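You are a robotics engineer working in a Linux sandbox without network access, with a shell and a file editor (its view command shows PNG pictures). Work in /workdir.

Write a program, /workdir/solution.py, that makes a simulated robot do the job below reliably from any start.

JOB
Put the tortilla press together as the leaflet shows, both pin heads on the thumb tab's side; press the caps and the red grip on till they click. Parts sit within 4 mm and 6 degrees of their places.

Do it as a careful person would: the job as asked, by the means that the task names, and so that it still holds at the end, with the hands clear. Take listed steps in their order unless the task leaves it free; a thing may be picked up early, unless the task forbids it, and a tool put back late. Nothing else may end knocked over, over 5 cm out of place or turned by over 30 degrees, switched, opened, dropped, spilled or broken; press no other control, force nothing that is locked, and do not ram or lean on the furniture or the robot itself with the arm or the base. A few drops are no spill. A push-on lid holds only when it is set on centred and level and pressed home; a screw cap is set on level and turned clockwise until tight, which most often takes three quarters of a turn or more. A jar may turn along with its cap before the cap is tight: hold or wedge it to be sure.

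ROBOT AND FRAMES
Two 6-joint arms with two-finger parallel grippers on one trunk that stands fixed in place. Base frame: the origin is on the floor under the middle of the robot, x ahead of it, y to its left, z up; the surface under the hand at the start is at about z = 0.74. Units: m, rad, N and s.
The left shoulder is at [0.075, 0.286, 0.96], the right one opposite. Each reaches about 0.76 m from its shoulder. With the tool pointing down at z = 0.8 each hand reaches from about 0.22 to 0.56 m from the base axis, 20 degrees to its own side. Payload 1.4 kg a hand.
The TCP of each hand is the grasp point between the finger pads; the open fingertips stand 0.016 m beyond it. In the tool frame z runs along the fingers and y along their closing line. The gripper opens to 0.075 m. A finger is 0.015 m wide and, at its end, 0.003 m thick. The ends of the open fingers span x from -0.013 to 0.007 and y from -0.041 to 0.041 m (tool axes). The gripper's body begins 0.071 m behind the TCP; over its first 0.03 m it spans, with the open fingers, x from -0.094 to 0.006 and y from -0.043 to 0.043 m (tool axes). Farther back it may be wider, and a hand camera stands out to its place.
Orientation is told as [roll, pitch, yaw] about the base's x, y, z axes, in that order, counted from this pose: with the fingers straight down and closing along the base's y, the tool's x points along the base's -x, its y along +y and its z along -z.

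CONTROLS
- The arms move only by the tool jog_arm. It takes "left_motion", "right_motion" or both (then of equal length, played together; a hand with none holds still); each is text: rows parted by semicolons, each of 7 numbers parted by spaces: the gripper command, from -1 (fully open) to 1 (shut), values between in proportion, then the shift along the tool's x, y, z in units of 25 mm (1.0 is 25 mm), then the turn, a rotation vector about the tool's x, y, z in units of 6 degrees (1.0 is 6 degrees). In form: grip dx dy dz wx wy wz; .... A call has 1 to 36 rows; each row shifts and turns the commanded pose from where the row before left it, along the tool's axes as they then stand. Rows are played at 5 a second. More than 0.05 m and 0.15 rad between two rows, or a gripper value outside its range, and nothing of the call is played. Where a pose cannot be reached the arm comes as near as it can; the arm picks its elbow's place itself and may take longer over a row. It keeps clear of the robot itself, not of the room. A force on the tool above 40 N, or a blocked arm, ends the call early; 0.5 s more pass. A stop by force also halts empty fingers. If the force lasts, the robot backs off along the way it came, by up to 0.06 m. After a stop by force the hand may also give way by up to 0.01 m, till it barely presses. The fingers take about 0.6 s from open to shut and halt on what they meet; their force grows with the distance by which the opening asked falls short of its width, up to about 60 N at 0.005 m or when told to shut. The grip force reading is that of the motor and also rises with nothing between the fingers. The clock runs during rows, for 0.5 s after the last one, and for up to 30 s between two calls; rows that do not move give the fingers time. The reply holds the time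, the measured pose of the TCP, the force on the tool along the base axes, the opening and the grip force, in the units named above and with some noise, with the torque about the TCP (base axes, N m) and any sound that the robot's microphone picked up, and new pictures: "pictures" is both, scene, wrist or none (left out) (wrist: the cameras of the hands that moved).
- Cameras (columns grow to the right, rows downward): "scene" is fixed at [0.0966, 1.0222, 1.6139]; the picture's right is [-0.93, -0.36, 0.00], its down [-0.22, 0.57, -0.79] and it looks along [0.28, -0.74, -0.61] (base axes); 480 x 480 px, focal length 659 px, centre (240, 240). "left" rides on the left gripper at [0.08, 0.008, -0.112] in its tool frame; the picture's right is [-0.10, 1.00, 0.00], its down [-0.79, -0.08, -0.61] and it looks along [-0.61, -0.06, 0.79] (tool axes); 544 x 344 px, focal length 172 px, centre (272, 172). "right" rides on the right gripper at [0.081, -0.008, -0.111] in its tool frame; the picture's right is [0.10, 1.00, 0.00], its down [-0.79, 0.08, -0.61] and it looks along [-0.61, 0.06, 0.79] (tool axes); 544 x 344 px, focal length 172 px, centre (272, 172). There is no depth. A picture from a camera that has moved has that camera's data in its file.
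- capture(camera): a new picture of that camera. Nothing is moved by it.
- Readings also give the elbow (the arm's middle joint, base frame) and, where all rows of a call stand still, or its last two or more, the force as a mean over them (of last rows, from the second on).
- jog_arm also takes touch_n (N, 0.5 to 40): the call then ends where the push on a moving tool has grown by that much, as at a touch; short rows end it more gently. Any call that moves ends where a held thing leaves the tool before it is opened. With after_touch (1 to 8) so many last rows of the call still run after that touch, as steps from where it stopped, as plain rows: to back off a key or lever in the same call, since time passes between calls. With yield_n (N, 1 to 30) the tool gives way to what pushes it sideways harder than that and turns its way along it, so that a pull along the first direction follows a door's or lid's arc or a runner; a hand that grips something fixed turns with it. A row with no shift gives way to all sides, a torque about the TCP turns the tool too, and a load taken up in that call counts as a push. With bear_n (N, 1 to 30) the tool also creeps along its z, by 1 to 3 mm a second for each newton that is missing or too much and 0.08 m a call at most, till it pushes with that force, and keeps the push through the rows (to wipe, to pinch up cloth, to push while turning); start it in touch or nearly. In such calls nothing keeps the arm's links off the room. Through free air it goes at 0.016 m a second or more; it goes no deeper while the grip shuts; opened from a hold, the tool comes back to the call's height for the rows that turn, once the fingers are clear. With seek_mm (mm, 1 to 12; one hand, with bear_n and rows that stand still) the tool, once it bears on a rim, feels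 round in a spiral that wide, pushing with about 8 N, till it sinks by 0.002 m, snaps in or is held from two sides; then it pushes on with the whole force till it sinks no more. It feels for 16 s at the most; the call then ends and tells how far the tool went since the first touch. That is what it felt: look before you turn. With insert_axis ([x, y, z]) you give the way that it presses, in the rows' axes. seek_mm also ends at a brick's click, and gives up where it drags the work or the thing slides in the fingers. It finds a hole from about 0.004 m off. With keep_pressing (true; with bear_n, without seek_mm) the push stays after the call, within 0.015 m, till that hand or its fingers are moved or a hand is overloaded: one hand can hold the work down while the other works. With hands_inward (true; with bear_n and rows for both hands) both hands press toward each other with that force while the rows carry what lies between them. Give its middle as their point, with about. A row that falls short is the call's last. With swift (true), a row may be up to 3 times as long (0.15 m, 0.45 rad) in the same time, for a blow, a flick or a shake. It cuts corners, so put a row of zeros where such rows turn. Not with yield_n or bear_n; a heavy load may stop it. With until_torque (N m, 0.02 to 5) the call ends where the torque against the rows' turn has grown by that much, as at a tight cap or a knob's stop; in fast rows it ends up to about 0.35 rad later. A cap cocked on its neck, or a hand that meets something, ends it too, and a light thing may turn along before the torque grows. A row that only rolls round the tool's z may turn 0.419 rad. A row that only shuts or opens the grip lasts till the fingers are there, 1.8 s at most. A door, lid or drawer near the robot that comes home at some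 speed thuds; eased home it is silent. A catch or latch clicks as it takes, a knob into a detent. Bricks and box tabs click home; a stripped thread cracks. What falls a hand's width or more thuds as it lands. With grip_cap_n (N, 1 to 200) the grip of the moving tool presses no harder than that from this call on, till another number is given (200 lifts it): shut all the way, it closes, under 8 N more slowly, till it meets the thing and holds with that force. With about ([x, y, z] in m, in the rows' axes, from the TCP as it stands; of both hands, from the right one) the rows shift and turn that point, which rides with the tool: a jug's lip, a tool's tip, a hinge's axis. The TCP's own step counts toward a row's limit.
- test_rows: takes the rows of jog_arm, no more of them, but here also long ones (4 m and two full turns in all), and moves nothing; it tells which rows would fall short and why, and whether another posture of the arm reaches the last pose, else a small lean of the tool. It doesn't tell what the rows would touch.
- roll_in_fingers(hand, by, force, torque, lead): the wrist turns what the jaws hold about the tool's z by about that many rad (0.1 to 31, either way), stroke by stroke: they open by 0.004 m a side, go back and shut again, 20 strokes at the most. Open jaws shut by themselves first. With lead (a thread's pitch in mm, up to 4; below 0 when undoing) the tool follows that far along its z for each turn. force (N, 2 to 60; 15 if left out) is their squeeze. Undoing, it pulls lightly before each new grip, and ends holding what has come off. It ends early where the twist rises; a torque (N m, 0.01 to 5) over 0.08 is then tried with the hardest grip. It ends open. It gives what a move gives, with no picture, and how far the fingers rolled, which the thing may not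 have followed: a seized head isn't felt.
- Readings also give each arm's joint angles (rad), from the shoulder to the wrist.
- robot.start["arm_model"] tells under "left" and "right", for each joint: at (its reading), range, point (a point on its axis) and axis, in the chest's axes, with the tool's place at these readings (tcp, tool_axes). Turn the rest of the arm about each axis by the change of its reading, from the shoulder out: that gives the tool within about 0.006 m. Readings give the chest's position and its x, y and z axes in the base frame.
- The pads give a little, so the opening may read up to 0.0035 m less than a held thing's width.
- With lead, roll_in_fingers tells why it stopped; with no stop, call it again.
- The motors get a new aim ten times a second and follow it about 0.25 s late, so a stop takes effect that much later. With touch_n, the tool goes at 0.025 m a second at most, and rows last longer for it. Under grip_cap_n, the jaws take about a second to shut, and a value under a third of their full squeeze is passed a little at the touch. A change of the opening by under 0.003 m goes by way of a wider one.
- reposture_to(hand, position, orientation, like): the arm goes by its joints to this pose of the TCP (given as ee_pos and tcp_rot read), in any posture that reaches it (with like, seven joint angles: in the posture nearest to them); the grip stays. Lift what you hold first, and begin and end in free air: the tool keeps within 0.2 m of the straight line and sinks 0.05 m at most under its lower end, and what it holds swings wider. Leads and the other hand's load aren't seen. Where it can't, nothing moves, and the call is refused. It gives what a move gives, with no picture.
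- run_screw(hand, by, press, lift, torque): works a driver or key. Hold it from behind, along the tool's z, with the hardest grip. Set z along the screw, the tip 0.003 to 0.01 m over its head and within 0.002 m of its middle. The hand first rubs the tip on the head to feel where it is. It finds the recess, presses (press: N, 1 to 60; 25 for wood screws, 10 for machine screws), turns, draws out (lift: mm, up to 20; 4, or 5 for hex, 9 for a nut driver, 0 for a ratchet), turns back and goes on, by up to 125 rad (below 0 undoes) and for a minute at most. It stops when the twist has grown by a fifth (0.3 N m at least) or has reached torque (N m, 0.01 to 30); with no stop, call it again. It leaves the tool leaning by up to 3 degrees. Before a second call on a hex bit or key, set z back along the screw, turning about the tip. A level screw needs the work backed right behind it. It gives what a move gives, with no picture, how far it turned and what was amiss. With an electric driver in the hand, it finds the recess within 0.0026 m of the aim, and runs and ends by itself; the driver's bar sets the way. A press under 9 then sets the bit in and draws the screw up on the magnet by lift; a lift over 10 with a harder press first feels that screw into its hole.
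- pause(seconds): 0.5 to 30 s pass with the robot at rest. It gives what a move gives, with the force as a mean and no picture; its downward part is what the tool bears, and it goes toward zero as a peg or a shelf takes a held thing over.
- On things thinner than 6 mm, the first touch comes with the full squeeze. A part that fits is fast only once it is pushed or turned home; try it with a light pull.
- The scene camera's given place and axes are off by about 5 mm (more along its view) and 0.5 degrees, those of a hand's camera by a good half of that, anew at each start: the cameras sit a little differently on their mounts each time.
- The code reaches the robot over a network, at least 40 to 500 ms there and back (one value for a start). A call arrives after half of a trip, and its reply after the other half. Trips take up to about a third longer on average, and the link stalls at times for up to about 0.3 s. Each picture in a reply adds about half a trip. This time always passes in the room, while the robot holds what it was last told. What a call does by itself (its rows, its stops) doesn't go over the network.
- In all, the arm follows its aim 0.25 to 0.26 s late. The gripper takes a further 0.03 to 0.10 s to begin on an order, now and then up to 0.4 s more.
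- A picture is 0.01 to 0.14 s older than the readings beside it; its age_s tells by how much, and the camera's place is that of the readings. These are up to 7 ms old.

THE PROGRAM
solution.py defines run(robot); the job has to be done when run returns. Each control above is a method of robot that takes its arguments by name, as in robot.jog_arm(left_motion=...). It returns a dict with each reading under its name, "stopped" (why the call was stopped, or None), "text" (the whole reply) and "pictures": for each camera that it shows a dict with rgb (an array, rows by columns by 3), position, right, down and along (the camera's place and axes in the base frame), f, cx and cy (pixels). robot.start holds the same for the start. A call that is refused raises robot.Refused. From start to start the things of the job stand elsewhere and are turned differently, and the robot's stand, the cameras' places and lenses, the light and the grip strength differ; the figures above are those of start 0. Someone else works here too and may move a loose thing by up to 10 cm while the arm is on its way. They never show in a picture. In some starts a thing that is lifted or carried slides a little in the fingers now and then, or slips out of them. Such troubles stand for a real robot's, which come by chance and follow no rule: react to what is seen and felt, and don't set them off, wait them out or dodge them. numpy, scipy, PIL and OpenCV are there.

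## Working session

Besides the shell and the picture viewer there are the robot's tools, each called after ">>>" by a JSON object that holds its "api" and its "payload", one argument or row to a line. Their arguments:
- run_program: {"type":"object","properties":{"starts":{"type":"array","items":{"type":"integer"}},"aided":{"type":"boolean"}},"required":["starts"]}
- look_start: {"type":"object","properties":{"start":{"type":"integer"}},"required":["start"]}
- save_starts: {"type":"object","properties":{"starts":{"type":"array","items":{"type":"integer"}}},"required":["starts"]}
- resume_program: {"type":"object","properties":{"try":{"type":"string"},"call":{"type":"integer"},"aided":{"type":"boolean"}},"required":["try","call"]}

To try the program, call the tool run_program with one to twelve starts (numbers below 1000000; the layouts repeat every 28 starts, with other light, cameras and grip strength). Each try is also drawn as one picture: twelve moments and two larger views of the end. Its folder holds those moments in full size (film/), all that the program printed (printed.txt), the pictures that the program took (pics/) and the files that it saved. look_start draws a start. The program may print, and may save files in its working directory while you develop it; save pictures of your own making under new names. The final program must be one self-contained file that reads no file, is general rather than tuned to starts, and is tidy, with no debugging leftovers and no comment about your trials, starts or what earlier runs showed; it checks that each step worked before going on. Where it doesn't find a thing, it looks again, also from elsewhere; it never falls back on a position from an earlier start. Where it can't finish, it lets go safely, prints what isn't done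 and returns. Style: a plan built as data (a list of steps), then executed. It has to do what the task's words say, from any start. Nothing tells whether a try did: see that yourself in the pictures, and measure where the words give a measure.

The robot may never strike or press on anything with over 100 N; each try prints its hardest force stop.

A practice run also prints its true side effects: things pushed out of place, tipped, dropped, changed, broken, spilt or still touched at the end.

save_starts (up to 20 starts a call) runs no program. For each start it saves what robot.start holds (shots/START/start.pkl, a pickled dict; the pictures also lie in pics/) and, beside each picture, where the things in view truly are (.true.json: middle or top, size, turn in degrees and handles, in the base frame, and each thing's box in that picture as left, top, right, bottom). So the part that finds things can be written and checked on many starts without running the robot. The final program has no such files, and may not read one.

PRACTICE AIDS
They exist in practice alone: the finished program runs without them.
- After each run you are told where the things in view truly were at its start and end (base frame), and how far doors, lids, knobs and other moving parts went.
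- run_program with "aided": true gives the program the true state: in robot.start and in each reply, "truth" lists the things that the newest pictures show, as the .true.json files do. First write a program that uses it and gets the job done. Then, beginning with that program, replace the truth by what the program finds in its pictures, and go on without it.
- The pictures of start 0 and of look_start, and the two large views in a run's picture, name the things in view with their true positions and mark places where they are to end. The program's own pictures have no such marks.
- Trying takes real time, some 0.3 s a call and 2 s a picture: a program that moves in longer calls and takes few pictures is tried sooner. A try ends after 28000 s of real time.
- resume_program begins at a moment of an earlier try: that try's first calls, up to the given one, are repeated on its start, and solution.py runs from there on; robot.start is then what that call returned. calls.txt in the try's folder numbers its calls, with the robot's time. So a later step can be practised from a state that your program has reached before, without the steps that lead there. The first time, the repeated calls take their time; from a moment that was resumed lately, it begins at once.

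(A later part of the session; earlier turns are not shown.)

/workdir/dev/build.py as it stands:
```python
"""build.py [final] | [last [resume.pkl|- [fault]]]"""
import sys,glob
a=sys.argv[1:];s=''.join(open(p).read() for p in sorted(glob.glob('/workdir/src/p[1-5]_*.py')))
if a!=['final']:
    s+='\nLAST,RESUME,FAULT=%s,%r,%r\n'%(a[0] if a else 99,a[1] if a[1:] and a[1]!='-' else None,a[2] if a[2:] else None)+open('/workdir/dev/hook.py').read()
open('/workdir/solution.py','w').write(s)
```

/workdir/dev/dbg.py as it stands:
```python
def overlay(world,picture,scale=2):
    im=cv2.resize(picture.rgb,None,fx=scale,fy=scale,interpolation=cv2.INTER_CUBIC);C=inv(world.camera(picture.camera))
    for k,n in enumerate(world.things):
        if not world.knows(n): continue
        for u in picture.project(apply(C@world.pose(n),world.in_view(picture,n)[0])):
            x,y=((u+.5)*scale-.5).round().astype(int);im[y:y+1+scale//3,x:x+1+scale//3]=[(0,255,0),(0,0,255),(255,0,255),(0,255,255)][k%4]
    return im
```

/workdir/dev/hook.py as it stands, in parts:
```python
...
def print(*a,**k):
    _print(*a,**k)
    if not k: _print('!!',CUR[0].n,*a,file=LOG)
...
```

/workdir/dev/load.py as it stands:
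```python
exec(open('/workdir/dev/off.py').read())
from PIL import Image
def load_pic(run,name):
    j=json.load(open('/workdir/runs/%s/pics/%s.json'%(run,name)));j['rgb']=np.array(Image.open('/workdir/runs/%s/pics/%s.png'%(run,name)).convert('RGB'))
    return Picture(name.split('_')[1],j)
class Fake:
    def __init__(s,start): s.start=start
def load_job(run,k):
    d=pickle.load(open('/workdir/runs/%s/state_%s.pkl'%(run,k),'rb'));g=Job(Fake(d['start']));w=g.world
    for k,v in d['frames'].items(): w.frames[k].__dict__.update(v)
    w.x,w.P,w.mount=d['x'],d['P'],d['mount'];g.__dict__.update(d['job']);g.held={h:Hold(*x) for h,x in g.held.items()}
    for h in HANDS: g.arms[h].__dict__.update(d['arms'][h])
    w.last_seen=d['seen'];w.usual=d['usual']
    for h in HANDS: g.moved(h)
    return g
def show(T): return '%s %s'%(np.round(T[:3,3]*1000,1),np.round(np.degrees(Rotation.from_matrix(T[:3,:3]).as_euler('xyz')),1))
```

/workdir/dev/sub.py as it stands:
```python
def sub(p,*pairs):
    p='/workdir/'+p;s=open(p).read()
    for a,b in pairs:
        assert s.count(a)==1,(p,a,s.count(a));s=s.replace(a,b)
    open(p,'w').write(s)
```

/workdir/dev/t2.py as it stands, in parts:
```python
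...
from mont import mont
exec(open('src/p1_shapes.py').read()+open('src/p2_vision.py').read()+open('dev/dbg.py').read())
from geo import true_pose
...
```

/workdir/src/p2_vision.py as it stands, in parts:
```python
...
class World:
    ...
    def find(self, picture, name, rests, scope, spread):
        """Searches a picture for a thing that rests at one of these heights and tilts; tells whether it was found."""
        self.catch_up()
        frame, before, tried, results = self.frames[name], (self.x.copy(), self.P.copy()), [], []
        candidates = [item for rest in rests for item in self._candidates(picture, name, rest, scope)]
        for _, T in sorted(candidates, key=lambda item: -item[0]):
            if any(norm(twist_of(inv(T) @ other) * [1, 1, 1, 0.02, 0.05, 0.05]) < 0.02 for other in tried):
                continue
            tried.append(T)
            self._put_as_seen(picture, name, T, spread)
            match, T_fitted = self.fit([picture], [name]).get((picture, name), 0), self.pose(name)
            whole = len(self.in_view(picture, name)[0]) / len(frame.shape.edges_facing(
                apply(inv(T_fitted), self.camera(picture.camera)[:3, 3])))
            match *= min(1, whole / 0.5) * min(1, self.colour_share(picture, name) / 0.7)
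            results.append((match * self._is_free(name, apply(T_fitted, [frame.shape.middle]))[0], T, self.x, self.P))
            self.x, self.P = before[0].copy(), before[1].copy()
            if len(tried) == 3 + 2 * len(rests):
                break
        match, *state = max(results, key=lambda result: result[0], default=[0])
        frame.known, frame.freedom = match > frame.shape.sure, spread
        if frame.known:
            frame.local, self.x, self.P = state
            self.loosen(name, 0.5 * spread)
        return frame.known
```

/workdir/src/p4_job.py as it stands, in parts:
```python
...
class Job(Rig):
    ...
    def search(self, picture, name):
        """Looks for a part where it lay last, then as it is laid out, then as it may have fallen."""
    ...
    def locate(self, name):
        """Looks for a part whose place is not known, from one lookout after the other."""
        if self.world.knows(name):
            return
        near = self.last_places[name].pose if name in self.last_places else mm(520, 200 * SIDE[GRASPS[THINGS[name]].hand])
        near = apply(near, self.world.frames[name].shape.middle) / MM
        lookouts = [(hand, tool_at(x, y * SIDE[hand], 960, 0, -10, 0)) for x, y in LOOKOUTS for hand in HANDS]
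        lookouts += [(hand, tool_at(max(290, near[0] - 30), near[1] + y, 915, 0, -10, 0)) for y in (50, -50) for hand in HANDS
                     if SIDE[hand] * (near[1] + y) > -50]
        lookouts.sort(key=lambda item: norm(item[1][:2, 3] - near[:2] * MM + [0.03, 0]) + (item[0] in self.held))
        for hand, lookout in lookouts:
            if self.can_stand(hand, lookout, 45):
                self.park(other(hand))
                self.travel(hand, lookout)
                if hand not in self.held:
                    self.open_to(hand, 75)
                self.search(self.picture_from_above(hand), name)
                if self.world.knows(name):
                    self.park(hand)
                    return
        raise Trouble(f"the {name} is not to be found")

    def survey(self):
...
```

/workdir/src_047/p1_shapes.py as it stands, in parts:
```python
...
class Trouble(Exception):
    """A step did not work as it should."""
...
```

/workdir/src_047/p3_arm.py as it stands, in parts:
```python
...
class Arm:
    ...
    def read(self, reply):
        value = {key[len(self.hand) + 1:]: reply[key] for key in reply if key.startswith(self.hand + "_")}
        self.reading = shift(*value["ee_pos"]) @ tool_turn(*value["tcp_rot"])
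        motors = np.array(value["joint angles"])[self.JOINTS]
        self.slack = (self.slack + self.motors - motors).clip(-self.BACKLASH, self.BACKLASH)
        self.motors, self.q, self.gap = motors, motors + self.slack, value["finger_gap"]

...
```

```bash
cd /workdir && grep -n 'sure' src/p1_shapes.py; grep -n 'Shape(' src/p1_shapes.py; for r in runs/048_* runs/049_* runs/050_*; do awk -v r=$(basename $r) '/^> search/{s=1} / find /{if(s){print r, $0};s=0}' $r/dev.txt; done | grep -E 'lid|lever' | cut -c1-150 | awk '{print}' | wc -l;  for r in runs/050_*; do awk -v r=$(basename $r) '/^> search/{s=1} / find /{if(s){print r, $0};s=0}' $r/dev.txt; done | grep -E 'lid|lever' | cut -c1-150
```

```text
198:    def __init__(self, pieces, step, sure, colour=None, probes=()):
207:        self.sure, self.colour, self.probes = sure, colour, np.array(probes, float) * MM
229:    return Shape(pieces, 2, 0.6)
239:    return Shape(pieces + [mouth(4.4, (97.2, 9.9), s * 20.3, s) for s in (-1, 1)], 2, 0.58)
245:    return Shape(pieces + [mouth(4.3, (0, 0), s * 20.3, s) for s in (-1, 1)], 1.5, 0.63)
251:    "pin": Shape([prism("y", circle(8.9, 24), 0, 12), prism("y", circle(3.9, 16), 12, 85.6, sharp=(True, False))],
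253:    "cap": Shape([prism("y", circle(8.8, 24), 0, 15, sharp=(False, False))],
255:    "grip": Shape([prism("y", circle(10.8, 24), 0, 67, sharp=(True, False)), mouth(6.3, (0, 0), 0, -1)],
118
050_start2800    238 find l0.3/0.0 lever True [442.1 180.3 760.3] [-2.5 -0.9 20.8] x19
050_start2800    285 find l0.7/0.0 lever True ~[ 12.2  -0.2 -13.9] [-102.3    4.3   31.7] x20
050_start2800    309 find l2.9/0.3 lever True [419.7 307.8 768.7] [-0.1  0.  10.3] x19
050_start2801    234 find l0.9/0.0 lever True ~[ 5.   0.7 -1.1] [-108.1    7.6   21.8] x20
050_start2801    259 find l0.3/0.1 lever True [458.7 288.  754.1] [-14.6   2.3  -1.5] x19
050_start2803    254 find l0.7/0.0 lever True ~[ 0.3 -1.7  2. ] [-15.3   1.3   2.9] x19
050_start2803    301 find l0.1/0.0 lever True ~[ 0.2  1.  -5. ] [-89.2   0.    1.9] x19
050_start2803    331 find l0.1/0.0 lever True [434.9 307.6 756.2] [-15.    4.3   6.1] x19
050_start2804    276 find l0.1/0.0 lever True ~[ 11.1 -11.1 -17.9] [77.6 -4.6  7.5] x20
050_start2804    287 find l0.0/0.0 lever True ~[ 4.7 -2.6 -5.8] [-89.6   0.8   6.6] x21
050_start2804    312 find l0.0/0.0 lever False [388.2 312.4 764.6] [-90.    4.5  81.4] x19
050_start2804    315 find l0.1/0.0 lever True [363.1 170.5 747. ] [ -0.8  -0.5 -16.5] x37
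050_start2804    410 find l0.4/0.0 lever True [418.4 272.5 758.2] [-8.4 -1.4 -5.5] x21
050_start2812    261 find l0.2/0.0 lever True ~[  6.7  -5.8 -20.2] [-4.2 -4.8  1.7] x20
050_start2812    313 find l0.0/0.0 lever False [644.9 154.  795. ] [-90.    4.  -13.7] x21
050_start2812    316 find l0.0/0.0 lever False [612.4 111.7 765. ] [-90.    4.  -38.7] x39
050_start2812    319 find l0.0/0.0 lever False [586.8 152.9 754. ] [0.  0.  8.5] x57
050_start2812    322 find l0.0/0.0 lever False [425.5 101.5 795. ] [90.   4.  80.7] x75
050_start2812    328 find r0.0/0.0 lever False [427.4 100.7 765. ] [90.   4.  -2.6] x93
050_start2812    334 find l0.0/0.0 lever True [636.  132.8 797.2] [ 86.2   8.7 -84.5] x111
050_start2812    342 find l0.0/0.0 lever False [649.3 102.1 791.2] [-94.   -0.7 -89.3] x129
050_start2812    348 find r0.3/0.1 lever True [661.9  48.  780. ] [ -5.7   9.  -84. ] x147
050_start2812    356 find r0.1/0.0 lever True [664.8  46.8 768.5] [ 91.9   8.3 -82.1] x165
050_start2813    265 find l0.6/0.1 lever True ~[  2.6  -4.  -16.2] [75.5 -3.2 -9.2] x19
050_start2813    278 find l0.3/0.0 lever True ~[  0.9   3.5 -10.6] [-93.5   1.1  -9.1] x21
050_start2813    302 find l0.5/0.1 lever True [446.6 226.3 745.1] [-14.1  -1.9   2.7] x19
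050_start2814    260 find l0.2/0.0 lever True ~[ 3.6 -8.2 -4.9] [-89.1  -0.1   5. ] x21
050_start2814    295 find l1.2/0.1 lever True [451.1 345.1 761.7] [-3.6 -0.8  3. ] x19
050_start2814    366 find l0.4/0.0 lever True [438.4 194.  761.8] [-10.9  -0.5  -0.8] x21
050_start2814    460 find l0.2/0.0 lever True [451.1 191.5 757.2] [-8.1 -0.8 -1.3] x21
050_start2817    267 find l0.0/0.0 lever False ~[26.9 -8.1 -6.3] [ 0.2  0.4 -7.1] x21
050_start2817    270 find l0.5/0.0 lever True ~[12.  -4.6 -0.9] [-73.8   5.7 -14.5] x39
050_start2817    299 find l0.1/0.0 lever True ~[ 53.8  52.2 -11.7] [-85.9   4.1 -43.4] x19
050_start2817    327 find l0.1/0.0 lever True [445.5 310.2 764.6] [ 7.1  2.4 -0.1] x19
050_start2817    338 find l0.3/0.0 lever True [441.  303.9 761.4] [74.1  1.2 -0.3] x21
050_start2817    373 find l0.6/0.1 lever True [384.4 301.6 755.1] [ 75.9  -3.2 -12.9] x21
050_start2823    270 find l0.1/0.0 lever True ~[ 1.7  0.3 -5.6] [-89.2   4.6  -6.7] x20
050_start2823    295 find l0.3/0.0 lever True [393.  212.  746.5] [  0.3  -4.1 -22.2] x19
050_start2823    362 find l0.3/0.0 lever True [448.6 136.1 750.3] [-16.   -1.2   6.5] x20
050_start2824    248 find l0.2/0.0 lever True [402.1  50.9 745.6] [-3.8 -4.   4.8] x20
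050_start2824    283 find r0.1/0.0 lever True [389.2  72.1 755.3] [ -0.    1.  -26.1] x19
050_start2824    316 find l1.9/0.0 lever True [334.   73.3 755.9] [-85.5   2.7  -8.2] x19
050_start2824    342 find l2.9/0.2 lever True [450.4 224.8 765.3] [ 0.2 -0.5 -2.4] x19
```

```bash
cd /workdir && sed -n 110,276p src/p1_shapes.py
```

```text
def norm(v):
    return np.linalg.norm(v, axis=-1)


FINGERS_DOWN = spin(y=np.pi)


def tool_turn(roll, pitch, yaw):
    return spin(z=yaw) @ spin(y=pitch) @ spin(x=roll) @ FINGERS_DOWN


def mm(x=0.0, y=0.0, z=0.0):
    return shift(x * MM, y * MM, z * MM)


def degrees(x=0.0, y=0.0, z=0.0):
    return spin(x * DEG, y * DEG, z * DEG)


def tool_at(x, y, z, roll=0.0, pitch=0.0, yaw=0.0):
    """A pose of the tool, in mm and degrees."""
    return mm(x, y, z) @ tool_turn(roll * DEG, pitch * DEG, yaw * DEG)


def levelled(T):
    return shift(*T[:3, 3]) @ spin(z=heading(T))


# ---------------------------------------------------------------- shapes (in mm)

def circle(radius, n, centre=(0, 0)):
    a = np.arange(n) * 2 * np.pi / n
    return np.c_[np.cos(a), np.sin(a)] * radius + centre


def oblong(u0, u1, v0, v1, rounding=0):
    """A rectangle whose corners, counted from (u1, v1) anticlockwise, may be rounded."""
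    outline = []
    corners = ((u1, v1, 1, 1), (u0, v1, -1, 1), (u0, v0, -1, -1), (u1, v0, 1, -1))
    for k, ((u, v, su, sv), r) in enumerate(zip(corners, np.broadcast_to(rounding, 4))):
        a = (k + np.linspace(0, 1, 5 if r else 1)) * np.pi / 2
        outline.append(np.c_[u + r * (np.cos(a) - su), v + r * (np.sin(a) - sv)])
    return np.vstack(outline)


def lift_out(axis, outline, level):
    order = {"x": [2, 0, 1], "y": [0, 2, 1], "z": [0, 1, 2]}[axis]
    return np.c_[outline, np.full(len(outline), float(level))][:, order]


def prism(axis, outline, low, high, yaw=0, sharp=(True, True)):
    """A convex outline drawn out along an axis: its edges and its bounding planes.

    An edge is (start, end, normal of one face, normal of the other, whether it shows as a crease).
    """
    outline = np.asarray(outline, float)
    R = turn([0, 0, yaw * DEG])
    run = np.roll(outline, -1, 0) - outline
    N = lift_out(axis, np.c_[run[:, 1], -run[:, 0]] / norm(run)[:, None], 0) @ R.T
    along = lift_out(axis, [[0, 0]], 1)[0] @ R.T
    A, B = (lift_out(axis, outline, level) @ R.T * MM for level in (low, high))
    edges = []
    for i in range(len(outline)):
        edges += [(A[i - 1], A[i], N[i - 1], -along, sharp[0]), (B[i - 1], B[i], N[i - 1], along, sharp[1]),
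                  (A[i], B[i], N[i - 1], N[i], N[i - 1] @ N[i] < 0.8)]
    return edges, [np.r_[np.c_[N, (N * A).sum(1)], [[*along, high * MM], [*-along, -low * MM]]]]


def mouth(radius, centre, y, facing):
    """The rim of a bore along y."""
    P = lift_out("y", circle(radius, 16, centre), y) * MM
    normal = np.array([0.0, facing, 0.0])
    return [(P[i - 1], P[i], normal, normal, True) for i in range(16)], []


def hidden_by(solids, eye, points):
    rays, hidden = points - eye, np.zeros(len(points), bool)
    for s in solids:
        rate = rays @ s[:, :3].T
        t = (s[:, 3] - 0.2 * MM - s[:, :3] @ eye) / np.where(np.abs(rate) < 1e-12, 1e-12, rate)
        hidden |= np.where(rate < 0, t, 0).max(1).clip(0) < np.where(rate >= 0, t, 1).min(1).clip(max=1)
    return hidden


class Shape:
    """Points along the edges of a thing, its solids, the match that proves it, and where its colour must show."""

    def __init__(self, pieces, step, sure, colour=None, probes=()):
        a, b, n1, n2, crease = map(np.array, zip(*[e for edges, _ in pieces for e in edges]))
        self.solids = [s for _, solids in pieces for s in solids]
        length = norm(b - a)
        count = np.maximum(1, np.round(length / (step * MM))).astype(int)
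        i = np.repeat(np.arange(len(a)), count)
        t = np.concatenate([(np.arange(c) + 0.5) / c for c in count])
        self.points, self.spans = a[i] + (b - a)[i] * t[:, None], ((b - a) / count[:, None])[i]
        self.n1, self.n2, self.crease = n1[i], n2[i], crease[i]
        self.sure, self.colour, self.probes = sure, colour, np.array(probes, float) * MM
        self.middle, self.length = self.points.mean(0), np.ptp(self.points, axis=0).max()

    def edges_facing(self, eye):
        view = eye - self.points
        view /= norm(view)[:, None]
        f1, f2 = (view * self.n1).sum(1), (view * self.n2).sum(1)
        return np.flatnonzero(((f1 > 0) != (f2 > 0)) | (self.crease & (f1 > 0.08) & (f2 > 0.08)))


# The base's frame lies on the table under the plate's middle; x runs to the lid's hinge, y to the caps.
EAR_IN, EAR_OUT = 21.2, 30.7
HINGE, PIVOT = (97.6, 30.0), (-97.1, 56.4)


def base_shape():
    pieces = [prism("z", circle(80, 96), 10.6, 19.5), prism("z", oblong(-113.1, 114.5, -EAR_OUT, EAR_OUT), 8.4, 16.3),
              prism("z", oblong(110.8, 114.5, -EAR_IN, EAR_IN), 16.3, 27.3)]
    for low, high in ((-EAR_OUT, -EAR_IN), (EAR_IN, EAR_OUT)):
        for x0, x1, top, hole in ((-113.1, -81.2, 71.2, PIVOT), (82, 114.5, 44.7, HINGE)):
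            pieces += [prism("y", oblong(x0, x1, 16.3, top, [6.6, 6.6, 0, 0]), low, high),
                       mouth(4.5, hole, low, -1), mouth(4.5, hole, high, 1)]
    return Shape(pieces, 2, 0.6)


def lid_shape():
    knuckle = np.r_[oblong(77, 108.8, 0, 21.4, 5.5)[:9], [(72.5, 7), (72.5, 0.6)], oblong(77, 108.8, 0, 21.4, 5.5)[15:]]
    pieces = [prism("z", circle(80, 96), 0.6, 7.3), prism("y", knuckle, -20.3, 20.3),
              prism("y", [(77, 7.3), (77, 15.5), (41.8, 24.7), (-64.2, 24.7), (-74.2, 7.3)], -7.3, 7.3),
              prism("z", oblong(79, 99.8, -11, 11, [6, 0, 0, 6]), 2.5, 7.3, yaw=-125)]
    pieces += [prism("z", oblong(12, 72.5, -1.5, 1.5), 7.3, 8.5, yaw=a, sharp=(False, False))
               for a in (-135, -90, -45, 45, 90, 135)]
    return Shape(pieces + [mouth(4.4, (97.2, 9.9), s * 20.3, s) for s in (-1, 1)], 2, 0.58)


def lever_shape():
    pieces = [prism("y", oblong(-12, 12, -11, 11, 5.5), -20.3, 20.3), prism("x", oblong(-7.5, 7.5, -10.1, 5.2), 12, 140.2),
              prism("x", circle(5.4, 24, (0, -1.2)), 140.2, 194.4)]
    return Shape(pieces + [mouth(4.3, (0, 0), s * 20.3, s) for s in (-1, 1)], 1.5, 0.63)


# The small parts lie along y: a pin from its head, a cap and the grip from their open ends.
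SHAPES = {
    "base": base_shape(), "lid": lid_shape(), "lever": lever_shape(),
    "pin": Shape([prism("y", circle(8.9, 24), 0, 12), prism("y", circle(3.9, 16), 12, 85.6, sharp=(True, False))],
                 1, 0.5, "brass", [(x, y, 0) for x in (-6, 6) for y in (3, 9)] + [(0, y, 0) for y in range(17, 85, 11)]),
    "cap": Shape([prism("y", circle(8.8, 24), 0, 15, sharp=(False, False))],
                 1, 0.76, "black", [(x, y, 0) for x in (-4, 4) for y in (4, 12)]),
    "grip": Shape([prism("y", circle(10.8, 24), 0, 67, sharp=(True, False)), mouth(6.3, (0, 0), 0, -1)],
                  1, 0.65, "red", [(x, y, 0) for x in (-5, 5) for y in (6, 25, 45, 62)]),
}

# A finger in the tool's frame, as (x, distance from its inner face, z).
FINGER_BACK = [(5, 3.9, 14), (5, 4.7, 10), (5, 6.6, 0), (5, 8.6, -10), (5, 12.7, -20), (5, 17, -30), (5, 21, -40), (5, 24.5, -50)]
FINGER_FRONT = [(-3, 0, 14), (-8.5, 0, 8), (-14, 0, 2), (-18.5, 0, -4.6), (-27, 0, -17.6), (-35, 0, -29.7)]


def finger_points(points, side, gap):
    return np.array(points, float) * [MM, side * MM, MM] + [0, side * gap / 2, 0]


def hand_solids(gap):
    """Convex solids that cover the gripper, with a little to spare."""
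    tip = [(7, -3.5, 17), (-5, -3.5, 16), (7, 5, 17), (-5, 5, 16)]
    knee = [(8, -3.5, -10), (-24, -3.5, -10), (8, 10, -10), (-24, 4, -10)]
    root = [(8, -3.5, -72), (-62, -3.5, -72), (8, 33, -72), (8, 28, -52), (-62, 8, -72)]
    hulls = [finger_points(part, side, gap) for side in (-1, 1) for part in (tip + knee, knee + root)]
    for x0, x1, y, z0, z1 in ((-94, 8, 44, -105, -64), (-76, -12, 32, -200, -105)):
        hulls.append(np.array([(x, s * y, z) for x in (x0, x1) for s in (-1, 1) for z in (z0, z1)]) * MM)
    return [ConvexHull(points).equations * [1, 1, 1, -1] for points in hulls]
```

```bash
cd /workdir && for r in runs/050_*; do awk -v r=$(basename $r) '/^> search/{s=1} / find /{if(s){print r":"$1":"$4};s=0}' $r/dev.txt; done | grep -E 'lid|lever' > /tmp/f050.txt; split -n l/2 /tmp/f050.txt /tmp/fs_; (V=1 OMP_NUM_THREADS=1 timeout 560 python3 dev/refind.py $(cat /tmp/fs_aa) > /tmp/ra.txt 2>&1 &  V=1 OMP_NUM_THREADS=1 timeout 560 python3 dev/refind.py $(cat /tmp/fs_ab) > /tmp/rb.txt 2>&1; wait); python3 - <<'E'
import re
for f in ('/tmp/ra.txt','/tmp/rb.txt'):
    tr=[]
    for l in open(f):
        if l.startswith('   try'):
            m=re.search(r"-> (\[.*?\] \[.*?\]) \[(.*)\]",l);v=re.findall(r'[0-9.]+',m[2]);tr.append((float(v[0]) if v else 0,m[1]))
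        elif l.startswith('050'):
            tr.sort(reverse=True);print(l[9:].split()[0],l.split()[1],' | '.join('%.2f %s'%(a,re.sub(r'\.\d','',b)) for a,b in tr[:3]));tr=[]
        else: print(l[:200])
E
```

```text
2800:238:lever True 0.83 [444 180 753] [-11   3  20] | 0.78 [440 177 753] [-11   3  20. ] | 0.77 [438 185.  772] [-4  0 20]
2800:285:lever True 0.81 [267   1 775] [-102    2   31] | 0.75 [268   2 789] [-14   5  30] | 0.74 [265  -0 788] [-102    6   30]
2800:309:lever False 
2801:234:lever True 0.87 [262   1 795] [-108    7   22] | 0.78 [274 -12.  752. ] [-0 -3 26] | 0.73 [264   3 784] [-103    4   23]
2801:259:lever False 
2803:254:lever True 0.77 [272  42 764] [-0 -0  4] | 0.76 [267  50 791] [-11   5   3] | 0.58 [438  19 762] [-91   3 -36. ]
2803:301:lever True 0.82 [265  54.  793] [-89   0   4. ] | 0.78 [270.   50 787. ] [0 0 4] | 0.77 [269  48 790] [-11   0   4]
2803:331:lever False 0.61 [457  64 728] [ 89   3 -76] | 0.42 [440 183 795. ] [-90.    4.  -79] | 0.40 [440 143 767. ] [  0.    0.  -76]
2804:276:lever True 0.78 [276  20 788] [-6.  -1  7] | 0.75 [278  16.  776] [75 -5  8] | 0.73 [270  16 792] [75  8  4]
2804:287:lever True 0.80 [276  13 779] [75 -2  8. ] | 0.80 [271  25 790] [-89  -0   7] | 0.69 [273  22 791] [-15  -0.    7. ]
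2804:312:lever True 0.74 [363 174 742] [  2   1 -16] | 0.71 [359 171 745] [  2  -0 -16] | 0.57 [355 158 778. ] [ 70   9.  -14]
2804:315:lever True 0.80 [364 169 745] [ -0  -3 -16] | 0.78 [359 170 755] [  1  -7 -16] | 0.67 [397 156 711] [ 91  -9 -16]
2804:410:lever False 0.45 [417  74 779] [ 10.   -3 -77] | 0.40 [403  79.  790. ] [  0.    0.  -41] | 0.36 [375 139.  765. ] [-90.    4.  -30]
2812:261:lever True 0.74 [262   2 801] [ 1  4 -1] | 0.73 [265  -6 768] [-1 -4  0. ] | 0.61 [425 108 791] [-89   7  83]
2812:313:lever False 0.38 [440 106 765. ] [90.   4.  -2] | 0.37 [444 134 765. ] [90.   4.  80] | 0.35 [436 138 790. ] [ 0.   0.  80]
2812:316:lever False 0.56 [548 128 766] [ 5  3 85] | 0.50 [539 132 769] [-94   8  81] | 0.49 [621.  162 787] [ -5  -0 -11]
2812:319:lever False 0.61 [544 110 771] [ 5  1 86] | 0.59 [544 113 769] [-8.   1 86] | 0.56 [526 113 793] [97  7 81]
2812:322:lever False 0.57 [419.  130 797. ] [-92.   11  80. ] | 0.56 [382 310 796] [-60   5 -87] | 0.54 [469 122 753] [-2  3 89]
2812:328:lever False 0.59 [541 109 769] [-2 -0 88. ] | 0.59 [530 103 787] [-0  2 85] | 0.53 [401  89 789. ] [107   1   0]
2812:334:lever True 0.68 [569.  196 876] [ 92  18 -44] | 0.66 [629 131 793] [-91   7 -85] | 0.66 [621 135 798] [ 85   9.  -85]
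2812:342:lever True 0.63 [644 142 797] [-90.    5 -85] | 0.60 [669 136 792. ] [-91   3 -93] | 0.59 [672.  143 787] [ 25   1 -93]
2812:348:lever False 0.56 [542 109 767. ] [ 0  1 86] | 0.53 [549 116 755] [ 2 -0 87] | 0.52 [524  97 792] [ 4  4 84]
/tmp/rf0.png /tmp/rf1.png /tmp/rf2.png /tmp/rf3.png /tmp/rf4.png /tmp/rf5.png /tmp/rf6.png /tmp/rf7.png /tmp/rf8.png /tmp/rf9.png /tmp/rf10.png /tmp/rf11.png /tmp/rf12.png /tmp/rf13.png /tmp/rf14.png 
2812:356:lever True 0.67 [638  48 784. ] [ 90   7 -82. ] | 0.66 [686  49 760] [ -6.    3 -91] | 0.64 [678  53 753] [-85   5 -85]
2813:265:lever True 0.74 [253  41 785] [-7 -1 -9] | 0.68 [248  46 787] [-94   4 -10] | 0.60 [228  49 789] [ -2  -1 -11]
2813:278:lever True 0.74 [249  45.  785. ] [-89   1 -10] | 0.74 [248  46 787] [-89   0 -10] | 0.70 [251  42 788. ] [ -3  -0 -10. ]
2813:302:lever False 0.63 [411  80 776] [ -2.    2 -95] | 0.63 [400  77 783] [  1  -2 -91] | 0.47 [431  74 782] [  2  -2.  -82]
2814:260:lever True 0.77 [263  -6 790] [-89  -0   6] | 0.76 [265 -16.  782] [76  1  4] | 0.71 [256  -4.  804] [-86  11   1]
2814:295:lever False 
2814:366:lever False 0.47 [410  45 780] [  4  -1 -83] | 0.41 [449  28 754. ] [  0.    0.  -79] | 0.39 [445  76 795. ] [ 90.    4.  -82]
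2814:460:lever False 0.44 [412  55 790. ] [  0.    0.  -82] | 0.41 [448  31 754. ] [  0.    0.  -76] | 0.40 [412  31 765. ] [ 90.    4.  -82]
2817:267:lever True 0.82 [266  49.  753] [-0 -0  2] | 0.63 [264  54.  803] [-71   7 -13] | 0.56 [305.   36 754] [ 1 -1 -9]
2817:270:lever False 0.59 [564 240 790] [115   4  82] | 0.57 [417  82 766] [-0  0  6] | 0.55 [559 237 800] [-67   4  81]
2817:299:lever True 0.78 [307 109 788] [-85   3 -41] | 0.77 [307 108 791] [-84   1 -42] | 0.72 [329  90 755] [  0.   -2 -42]
2817:327:lever True 0.78 [438 313 763] [-82   1  -1. ] | 0.76 [444.  312 763] [ 8  1 -0] | 0.74 [440 314 758] [-84   1  -0]
2817:338:lever True 0.75 [436 310 766] [-92   2   0. ] | 0.74 [438 308 766. ] [-98   2.    0] | 0.73 [442 303 748] [79 -3  0]
2817:373:lever True 0.81 [384 304 745] [-96  -6 -11] | 0.79 [386 302 741] [-95  -6 -11] | 0.75 [385 297 737] [ 74  -5 -13. ]
2823:270:lever True 0.78 [273 -30 794] [-88   5  -7] | 0.75 [275 -26 796] [-85   0  -6] | 0.74 [272 -34 794] [75  5.  -8]
2823:295:lever False 0.58 [356  29 818] [-91   2 -86] | 0.55 [361 -19 768] [ -1   0 -92] | 0.47 [361  -7.  790] [ -1   1 -91]
2823:362:lever True 0.84 [444 138.  755] [-10  -1   7] | 0.83 [440 139 757] [-16  -1   7] | 0.82 [443.  139 756] [-14   4   6. ]
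2824:248:lever True 0.81 [400  51 744] [-3 -3  4] | 0.68 [428.   53 746] [-2  5  3] | 0.68 [398  55 761] [-4 -0  3]
2824:283:lever True 0.86 [394  71 753] [  0   0 -26] | 0.82 [393  71 758] [  0   1.  -25] | 0.73 [391  68.  771. ] [  1   1 -27. ]
2824:316:lever True 0.80 [335  74 750. ] [-86   2  -8] | 0.74 [332  66 757] [95  4 -7] | 0.73 [332  68 756] [95  4 -7]
2824:342:lever True 0.82 [450 227 767] [ 0 -0 -2] | 0.80 [454 223 752] [-12   3.   -3] | 0.77 [455 221 757] [-11   6  -4]
/tmp/rf0.png /tmp/rf1.png /tmp/rf2.png /tmp/rf3.png /tmp/rf4.png /tmp/rf5.png /tmp/rf6.png /tmp/rf7.png /tmp/rf8.png /tmp/rf9.png /tmp/rf10.png /tmp/rf11.png /tmp/rf12.png /tmp/rf13.png /tmp/rf14.png 
```

```bash
cd /workdir && for r in runs/048_*; do awk -v r=$(basename $r) '/^> search/{s=1} / find /{if(s){print r":"$1":"$4};s=0}' $r/dev.txt; done | grep -E 'lid' > /tmp/f048.txt; wc -l /tmp/f048.txt; split -n l/2 /tmp/f048.txt /tmp/fs_; (V=1 OMP_NUM_THREADS=1 timeout 560 python3 dev/refind.py $(cat /tmp/fs_aa) > /tmp/ra.txt 2>&1 &  V=1 OMP_NUM_THREADS=1 timeout 560 python3 dev/refind.py $(cat /tmp/fs_ab) > /tmp/rb.txt 2>&1; wait); python3 - <<'E'
import re
for f in ('/tmp/ra.txt','/tmp/rb.txt'):
    tr=[]
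    for l in open(f):
        if l.startswith('   try'):
            m=re.search(r"-> (\[.*?\] \[.*?\]) \[(.*)\]",l);v=re.findall(r'[0-9.]+',m[2]);tr.append((float(v[0]) if v else 0,m[1]))
        elif l.startswith('048'):
            tr.sort(reverse=True);print(l[9:].split()[0],l.split()[1],' | '.join('%.2f %s'%(a,re.sub(r'\.\d','',b)) for a,b in tr[:3]));tr=[]
E
```

```text
23 /tmp/f048.txt
2800:57:lid False 0.39 [516 203 748. ] [0.  0.  7] | 0.39 [460 191 788. ] [ 0.   0.  89] | 0.37 [492 179 768. ] [ 0.   0.  16]
2800:103:lid True 0.83 [358.  -16 771. ] [-2 -8  2] | 0.83 [355 -16 776] [-2 -8  2] | 0.82 [359 -16.  765. ] [-2 -8  2]
2801:59:lid True 0.78 [524 322 758] [ 0 -0  3] | 0.77 [523 321 752] [ 0 -0  4. ] | 0.75 [522 320 765] [ 2 -0.   3]
2801:87:lid True 0.77 [450 101 763] [-13   1  14] | 0.72 [452.   98 757] [-14  -0  14] | 0.70 [447 105 769] [-13   1  14]
2802:59:lid True 0.78 [472 118 770] [-10  11   1] | 0.67 [465 110 763] [-11  10   1] | 0.64 [469 115.  765] [-11  10   1]
2802:81:lid True 0.68 [469 116 768] [-11  11   2] | 0.68 [467 112 763] [-12  11   2] | 0.49 [470 115 768] [ 2  8 51]
2803:75:lid False 0.54 [506 285.  766] [16  5  3] | 0.48 [508 287 775. ] [ 14  14 -33. ] | 0.47 [519 282 749. ] [  9 -13  46. ]
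2803:116:lid True 0.70 [522 265 764] [13 -0  6. ] | 0.70 [519 272 754] [15  0  6] | 0.70 [519 268 762] [15.   2  6]
2803:157:lid True 0.77 [511.  233 750] [3.  0 6] | 0.73 [511 233 742] [ 3 -2  6] | 0.69 [510 233 759] [0 1 6]
2804:69:lid True 0.80 [515 387 761] [ 0  0 -4] | 0.79 [517 387 755] [ 0 -0 -4] | 0.78 [518 387.  749] [ 0 -0 -4]
2804:110:lid True 0.79 [360   6 764] [ -1 -10   4] | 0.79 [357   6 766] [ -1 -10   4] | 0.72 [355   7.  771] [-0 -5  5]
2806:62:lid False 0.36 [466 155 788. ] [0.  0.  8] | 0.33 [462 159 768. ] [ 0.   0.  14] | 0.32 [490 211 748. ] [ 0.   0.  11]
2806:84:lid True 0.81 [401  85 762] [-19  -4   6] | 0.68 [402  80 759. ] [-18  -4   6] | 0.66 [398  89 771. ] [-14  -2   6]
2812:62:lid True 0.74 [497 207 767] [-10   1  -3] | 0.74 [496 205 760] [-9  1 -4] | 0.71 [498 210 772] [-9  1 -3]
2812:96:lid True 0.81 [364  -1.  772] [-0 -2 -0] | 0.75 [365  -1.  766] [-0 -3 -0] | 0.72 [366  -1 759] [-0 -4 -0]
2813:70:lid True 0.69 [363  42 770] [ -0 -10   0] | 0.69 [361  42 775. ] [ 0 -8 -0. ] | 0.65 [366  44 764] [  1 -11   0]
2813:114:lid True 0.65 [352  40 758] [-0 -5  1] | 0.64 [351  40 762] [ 0 -3  0] | 0.64 [349  40 763] [-0.  -5  0]
2817:70:lid True 0.82 [355  61 762] [ 0.  -2  2] | 0.80 [355.   61 764] [-0 -2  1] | 0.69 [356  60 758] [ 0 -4  2]
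2817:111:lid True 0.83 [354  49 771] [-1 -9  5] | 0.76 [357  49 767] [-1 -9  4] | 0.75 [356.   49 769] [ -1 -10   5]
2819:63:lid True 0.74 [363  31 770] [ -1 -11   2] | 0.71 [366  30 768. ] [-1 -9.   2] | 0.70 [369  31 765] [-1 -9  2]
2819:94:lid True 0.75 [366  28 772] [ -0 -10   1] | 0.71 [371.   28 765] [-1 -9  1] | 0.69 [369  28 769] [-0 -8  2]
2823:60:lid True 0.85 [509 280 768] [-0  1  7] | 0.84 [511 281 762. ] [-0  0  7] | 0.77 [512 281 754] [-0 -0  7]
2823:97:lid True 0.78 [372 -29 768] [ 3 -9 -1] | 0.77 [374 -28 766] [ 2 -8 -0] | 0.75 [370 -29 771. ] [ 2 -9.  -0]
```

```bash
cd /workdir && python3 - <<'E'
exec(open('dev/sub.py').read())
sub('src/p2_vision.py',
('''        frame.known, frame.freedom = match > frame.shape.sure, spread
''','''        frame.known, frame.freedom = match > frame.shape.sure + 0.01 * (len(rests) - 1), spread  # more guesses, more chance fits
'''))
sub('src/p4_job.py',
('''        raise Trouble(f"the {name} is not to be found")
''','''        self.last_places.pop(name, None)
        raise Trouble(f"the {name} is not to be found")
'''))
E
python3 dev/build.py final && cat dev/lint.py | head -30 && python3 dev/lint.py; cat dev/mock.py | head -60
```

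```text
"""undefined global names and self attributes, unused definitions"""
import ast,builtins,glob,re,symtable
s=''.join(open(p).read() for p in sorted(glob.glob('/workdir/src/p[1-5]_*.py')))
top=symtable.symtable(s,'s','exec');G={x.get_name() for x in top.get_symbols() if x.is_assigned() or x.is_imported()}|set(dir(builtins))
def walk(t):
    for x in t.get_symbols():
        if x.is_global() and x.is_referenced() and x.get_name() not in G: print('undefined',x.get_name(),'in',t.get_name())
    for c in t.get_children(): walk(c)
walk(top)
T=ast.parse(s);defs={n.name for n in ast.walk(T) if isinstance(n,(ast.FunctionDef,ast.ClassDef))}
stored={n.attr for n in ast.walk(T) if isinstance(n,ast.Attribute) and isinstance(n.ctx,ast.Store)}|{n.id for n in ast.walk(T) if isinstance(n,ast.Name) and isinstance(n.ctx,ast.Store)}
for n in ast.walk(T):
    if isinstance(n,ast.Attribute) and isinstance(n.value,ast.Name) and n.value.id in('self','world','arm','job') and n.attr not in defs|stored: print('no attribute',n.attr,n.lineno)
for d in defs|{g for g in G if g.isupper()}:
    if len(re.findall(r'\b'+d+r'\b',s))<2 and not d.startswith('__') and d!='run': print('unused',d)
print(len(s.splitlines()),'lines; longest',max(map(len,s.splitlines())))
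1826 lines; longest 139
"""offline smoke test: perfect robot, vision believes its own predictions. mock.py [start] [fault rate] [seed]"""
import sys,pickle,json,glob,time,traceback
exec(''.join(open(p).read() for p in sorted(glob.glob('/workdir/src/p[1-5]_*.py'))))
sys.path.insert(0,'/workdir/dev');from geo import true_pose
S=int(sys.argv[1]) if sys.argv[1:] else 0;RATE=float(sys.argv[2]) if sys.argv[2:] else 0;rng=np.random.default_rng(int(sys.argv[3]) if sys.argv[3:] else 0)
start=pickle.load(open('/workdir/shots/%d/start.pkl'%S,'rb'))
truth=json.load(open(sorted(glob.glob('/workdir/shots/%d/pics/*scene.true.json'%S))[0]))['things']
JOB=[None]
class Mock:
    class Refused(Exception): pass
    def __init__(s):
        s.start=start;s.arms={h:Arm(start,h) for h in HANDS};s.q={h:a.q for h,a in s.arms.items()};s.cmd={h:a.forward(a.q)[0] for h,a in s.arms.items()};s.gap={h:.075 for h in HANDS};s.n=0;s.leans=0
        s.cam={h:inv(a.tool_in_camera) for h,a in s.arms.items()};s.width={h:0 for h in HANDS}
    def reply(s,text=''):
        s.n+=1;o={'stopped':None,'text':text}
        if s.n>6000: raise SystemExit('endless')
        for h,a in s.arms.items():
            T=a.forward(s.q[h])[0];o[h+'_ee_pos']=T[:3,3];o[h+'_tcp_rot']=Rotation.from_matrix((T@inv(FINGERS_DOWN))[:3,:3]).as_euler('xyz');o[h+'_joint angles']=np.insert(s.q[h],2,0);o[h+'_finger_gap']=s.gap[h];o[h+'_ft_force']=[0,0,0];o[h+'_torque']=[0,0,0]
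        return o
    def jog_arm(s,pictures=None,**kw):
        text=''
        for k,v in kw.items():
            if not k.endswith('_motion'): continue
            h=k[:-7];a=s.arms[h];rows=np.array([r.split() for r in v.split(';')],float);assert 1<=len(rows)<=36
            f=sys._getframe();names=[]
            while f: names.append(f.f_code.co_name);f=f.f_back
            for r in rows:
                assert norm(r[1:4])*.025<=.05 and norm(r[4:])*6*DEG<=.15 and abs(r[0])<=1,r
                s.cmd[h]=s.cmd[h]@twist(r[1:]*np.repeat([25*MM,6*DEG],3))
            j=JOB[0].arms[h];a.q=s.q[h];a.low,a.high=j.low-0.3,j.high+0.05
            q=a.inverse(s.cmd[h],s.q[h])
            if q is None:
                q=a.inverse(s.cmd[h],j.aim)
            if q is None: text+='out of reach';s.cmd[h]=a.forward(s.q[h])[0]
            elif 'lean' not in names:
                borne=j.give(j.weight*UP,j.weight_point);q=q-borne;s.q[h]=np.clip(s.q[h],q-a.PLAY,q+a.PLAY)
            if 'lean' in names and 'press_on' in names:
                s.leans+=1
                if s.leans%7==0: text+='heard: snap'
            asked=(1-rows[-1][0])/2*.075
            if 'grasp' in names and asked<.001:
                f=sys._getframe()
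                while f.f_code.co_name!='grasp': f=f.f_back
                s.width[h]=f.f_locals['grasp'].width*MM
            if asked>s.width[h] or rng.random()<RATE/3 and 'grasp' not in names: s.width[h]=0
            s.gap[h]=max(asked,s.width[h])
            if rng.random()<RATE/6: o=s.reply(text);o['stopped']='blocked';s.cmd={h:a.forward(s.q[h])[0] for h,a in s.arms.items()};return o
        return s.reply(text)
    def reposture_to(s,hand,position,orientation,like):
        s.q[hand]=np.delete(like,2);s.cmd[hand]=s.arms[hand].forward(s.q[hand])[0];return s.reply()
    def pause(s,seconds): return s.reply()
    def capture(s,camera):
        s.n+=1;d=dict(start['pictures'][camera])
        if camera!='scene':
            T=s.arms[camera].forward(s.q[camera])[0]@s.cam[camera];d.update(position=T[:3,3],right=T[:3,0],down=T[:3,1],along=T[:3,2])
        return {'text':'','pictures':{camera:d}}
TN={'base':'press base','lid':'press lid','lever':'press lever','pin':'brass pin','cap':'pin cap','grip':'lever grip'}
def find(w,picture,name,*a,**k):
    t=[t for t in truth if t['name']==TN[THINGS[name]]][-1 if name.startswith('near') else 0];T=true_pose(t);T=T[1] if isinstance(T,tuple) else T
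    w.put(name,T,ON_BOARD);return True
```

```bash
cd /workdir && for a in "0" "3 0.02 1" "5 0.03 2"; do OMP_NUM_THREADS=1 python3 dev/mock.py $a | tail -4; done; python3 dev/build.py final; grep -n "open(\|pickle\|import" solution.py; mkdir -p src_051 && cp src/*.py src_051/
```

```text
The press is put together.
604 calls 6 s
press the far cap on: the far cap has slipped out of the left hand
press the far cap on: the far cap has slipped out of the left hand
The press is put together.
789 calls 8 s
press the red grip on: the right hand was held back on its way
press the red grip on: the grip does not show where it was
The press is put together.
1031 calls 11 s
7:from collections import Counter, namedtuple
8:from itertools import product
10:import cv2
11:import numpy as np
12:from scipy.spatial import ConvexHull
13:from scipy.spatial.transform import Rotation
```

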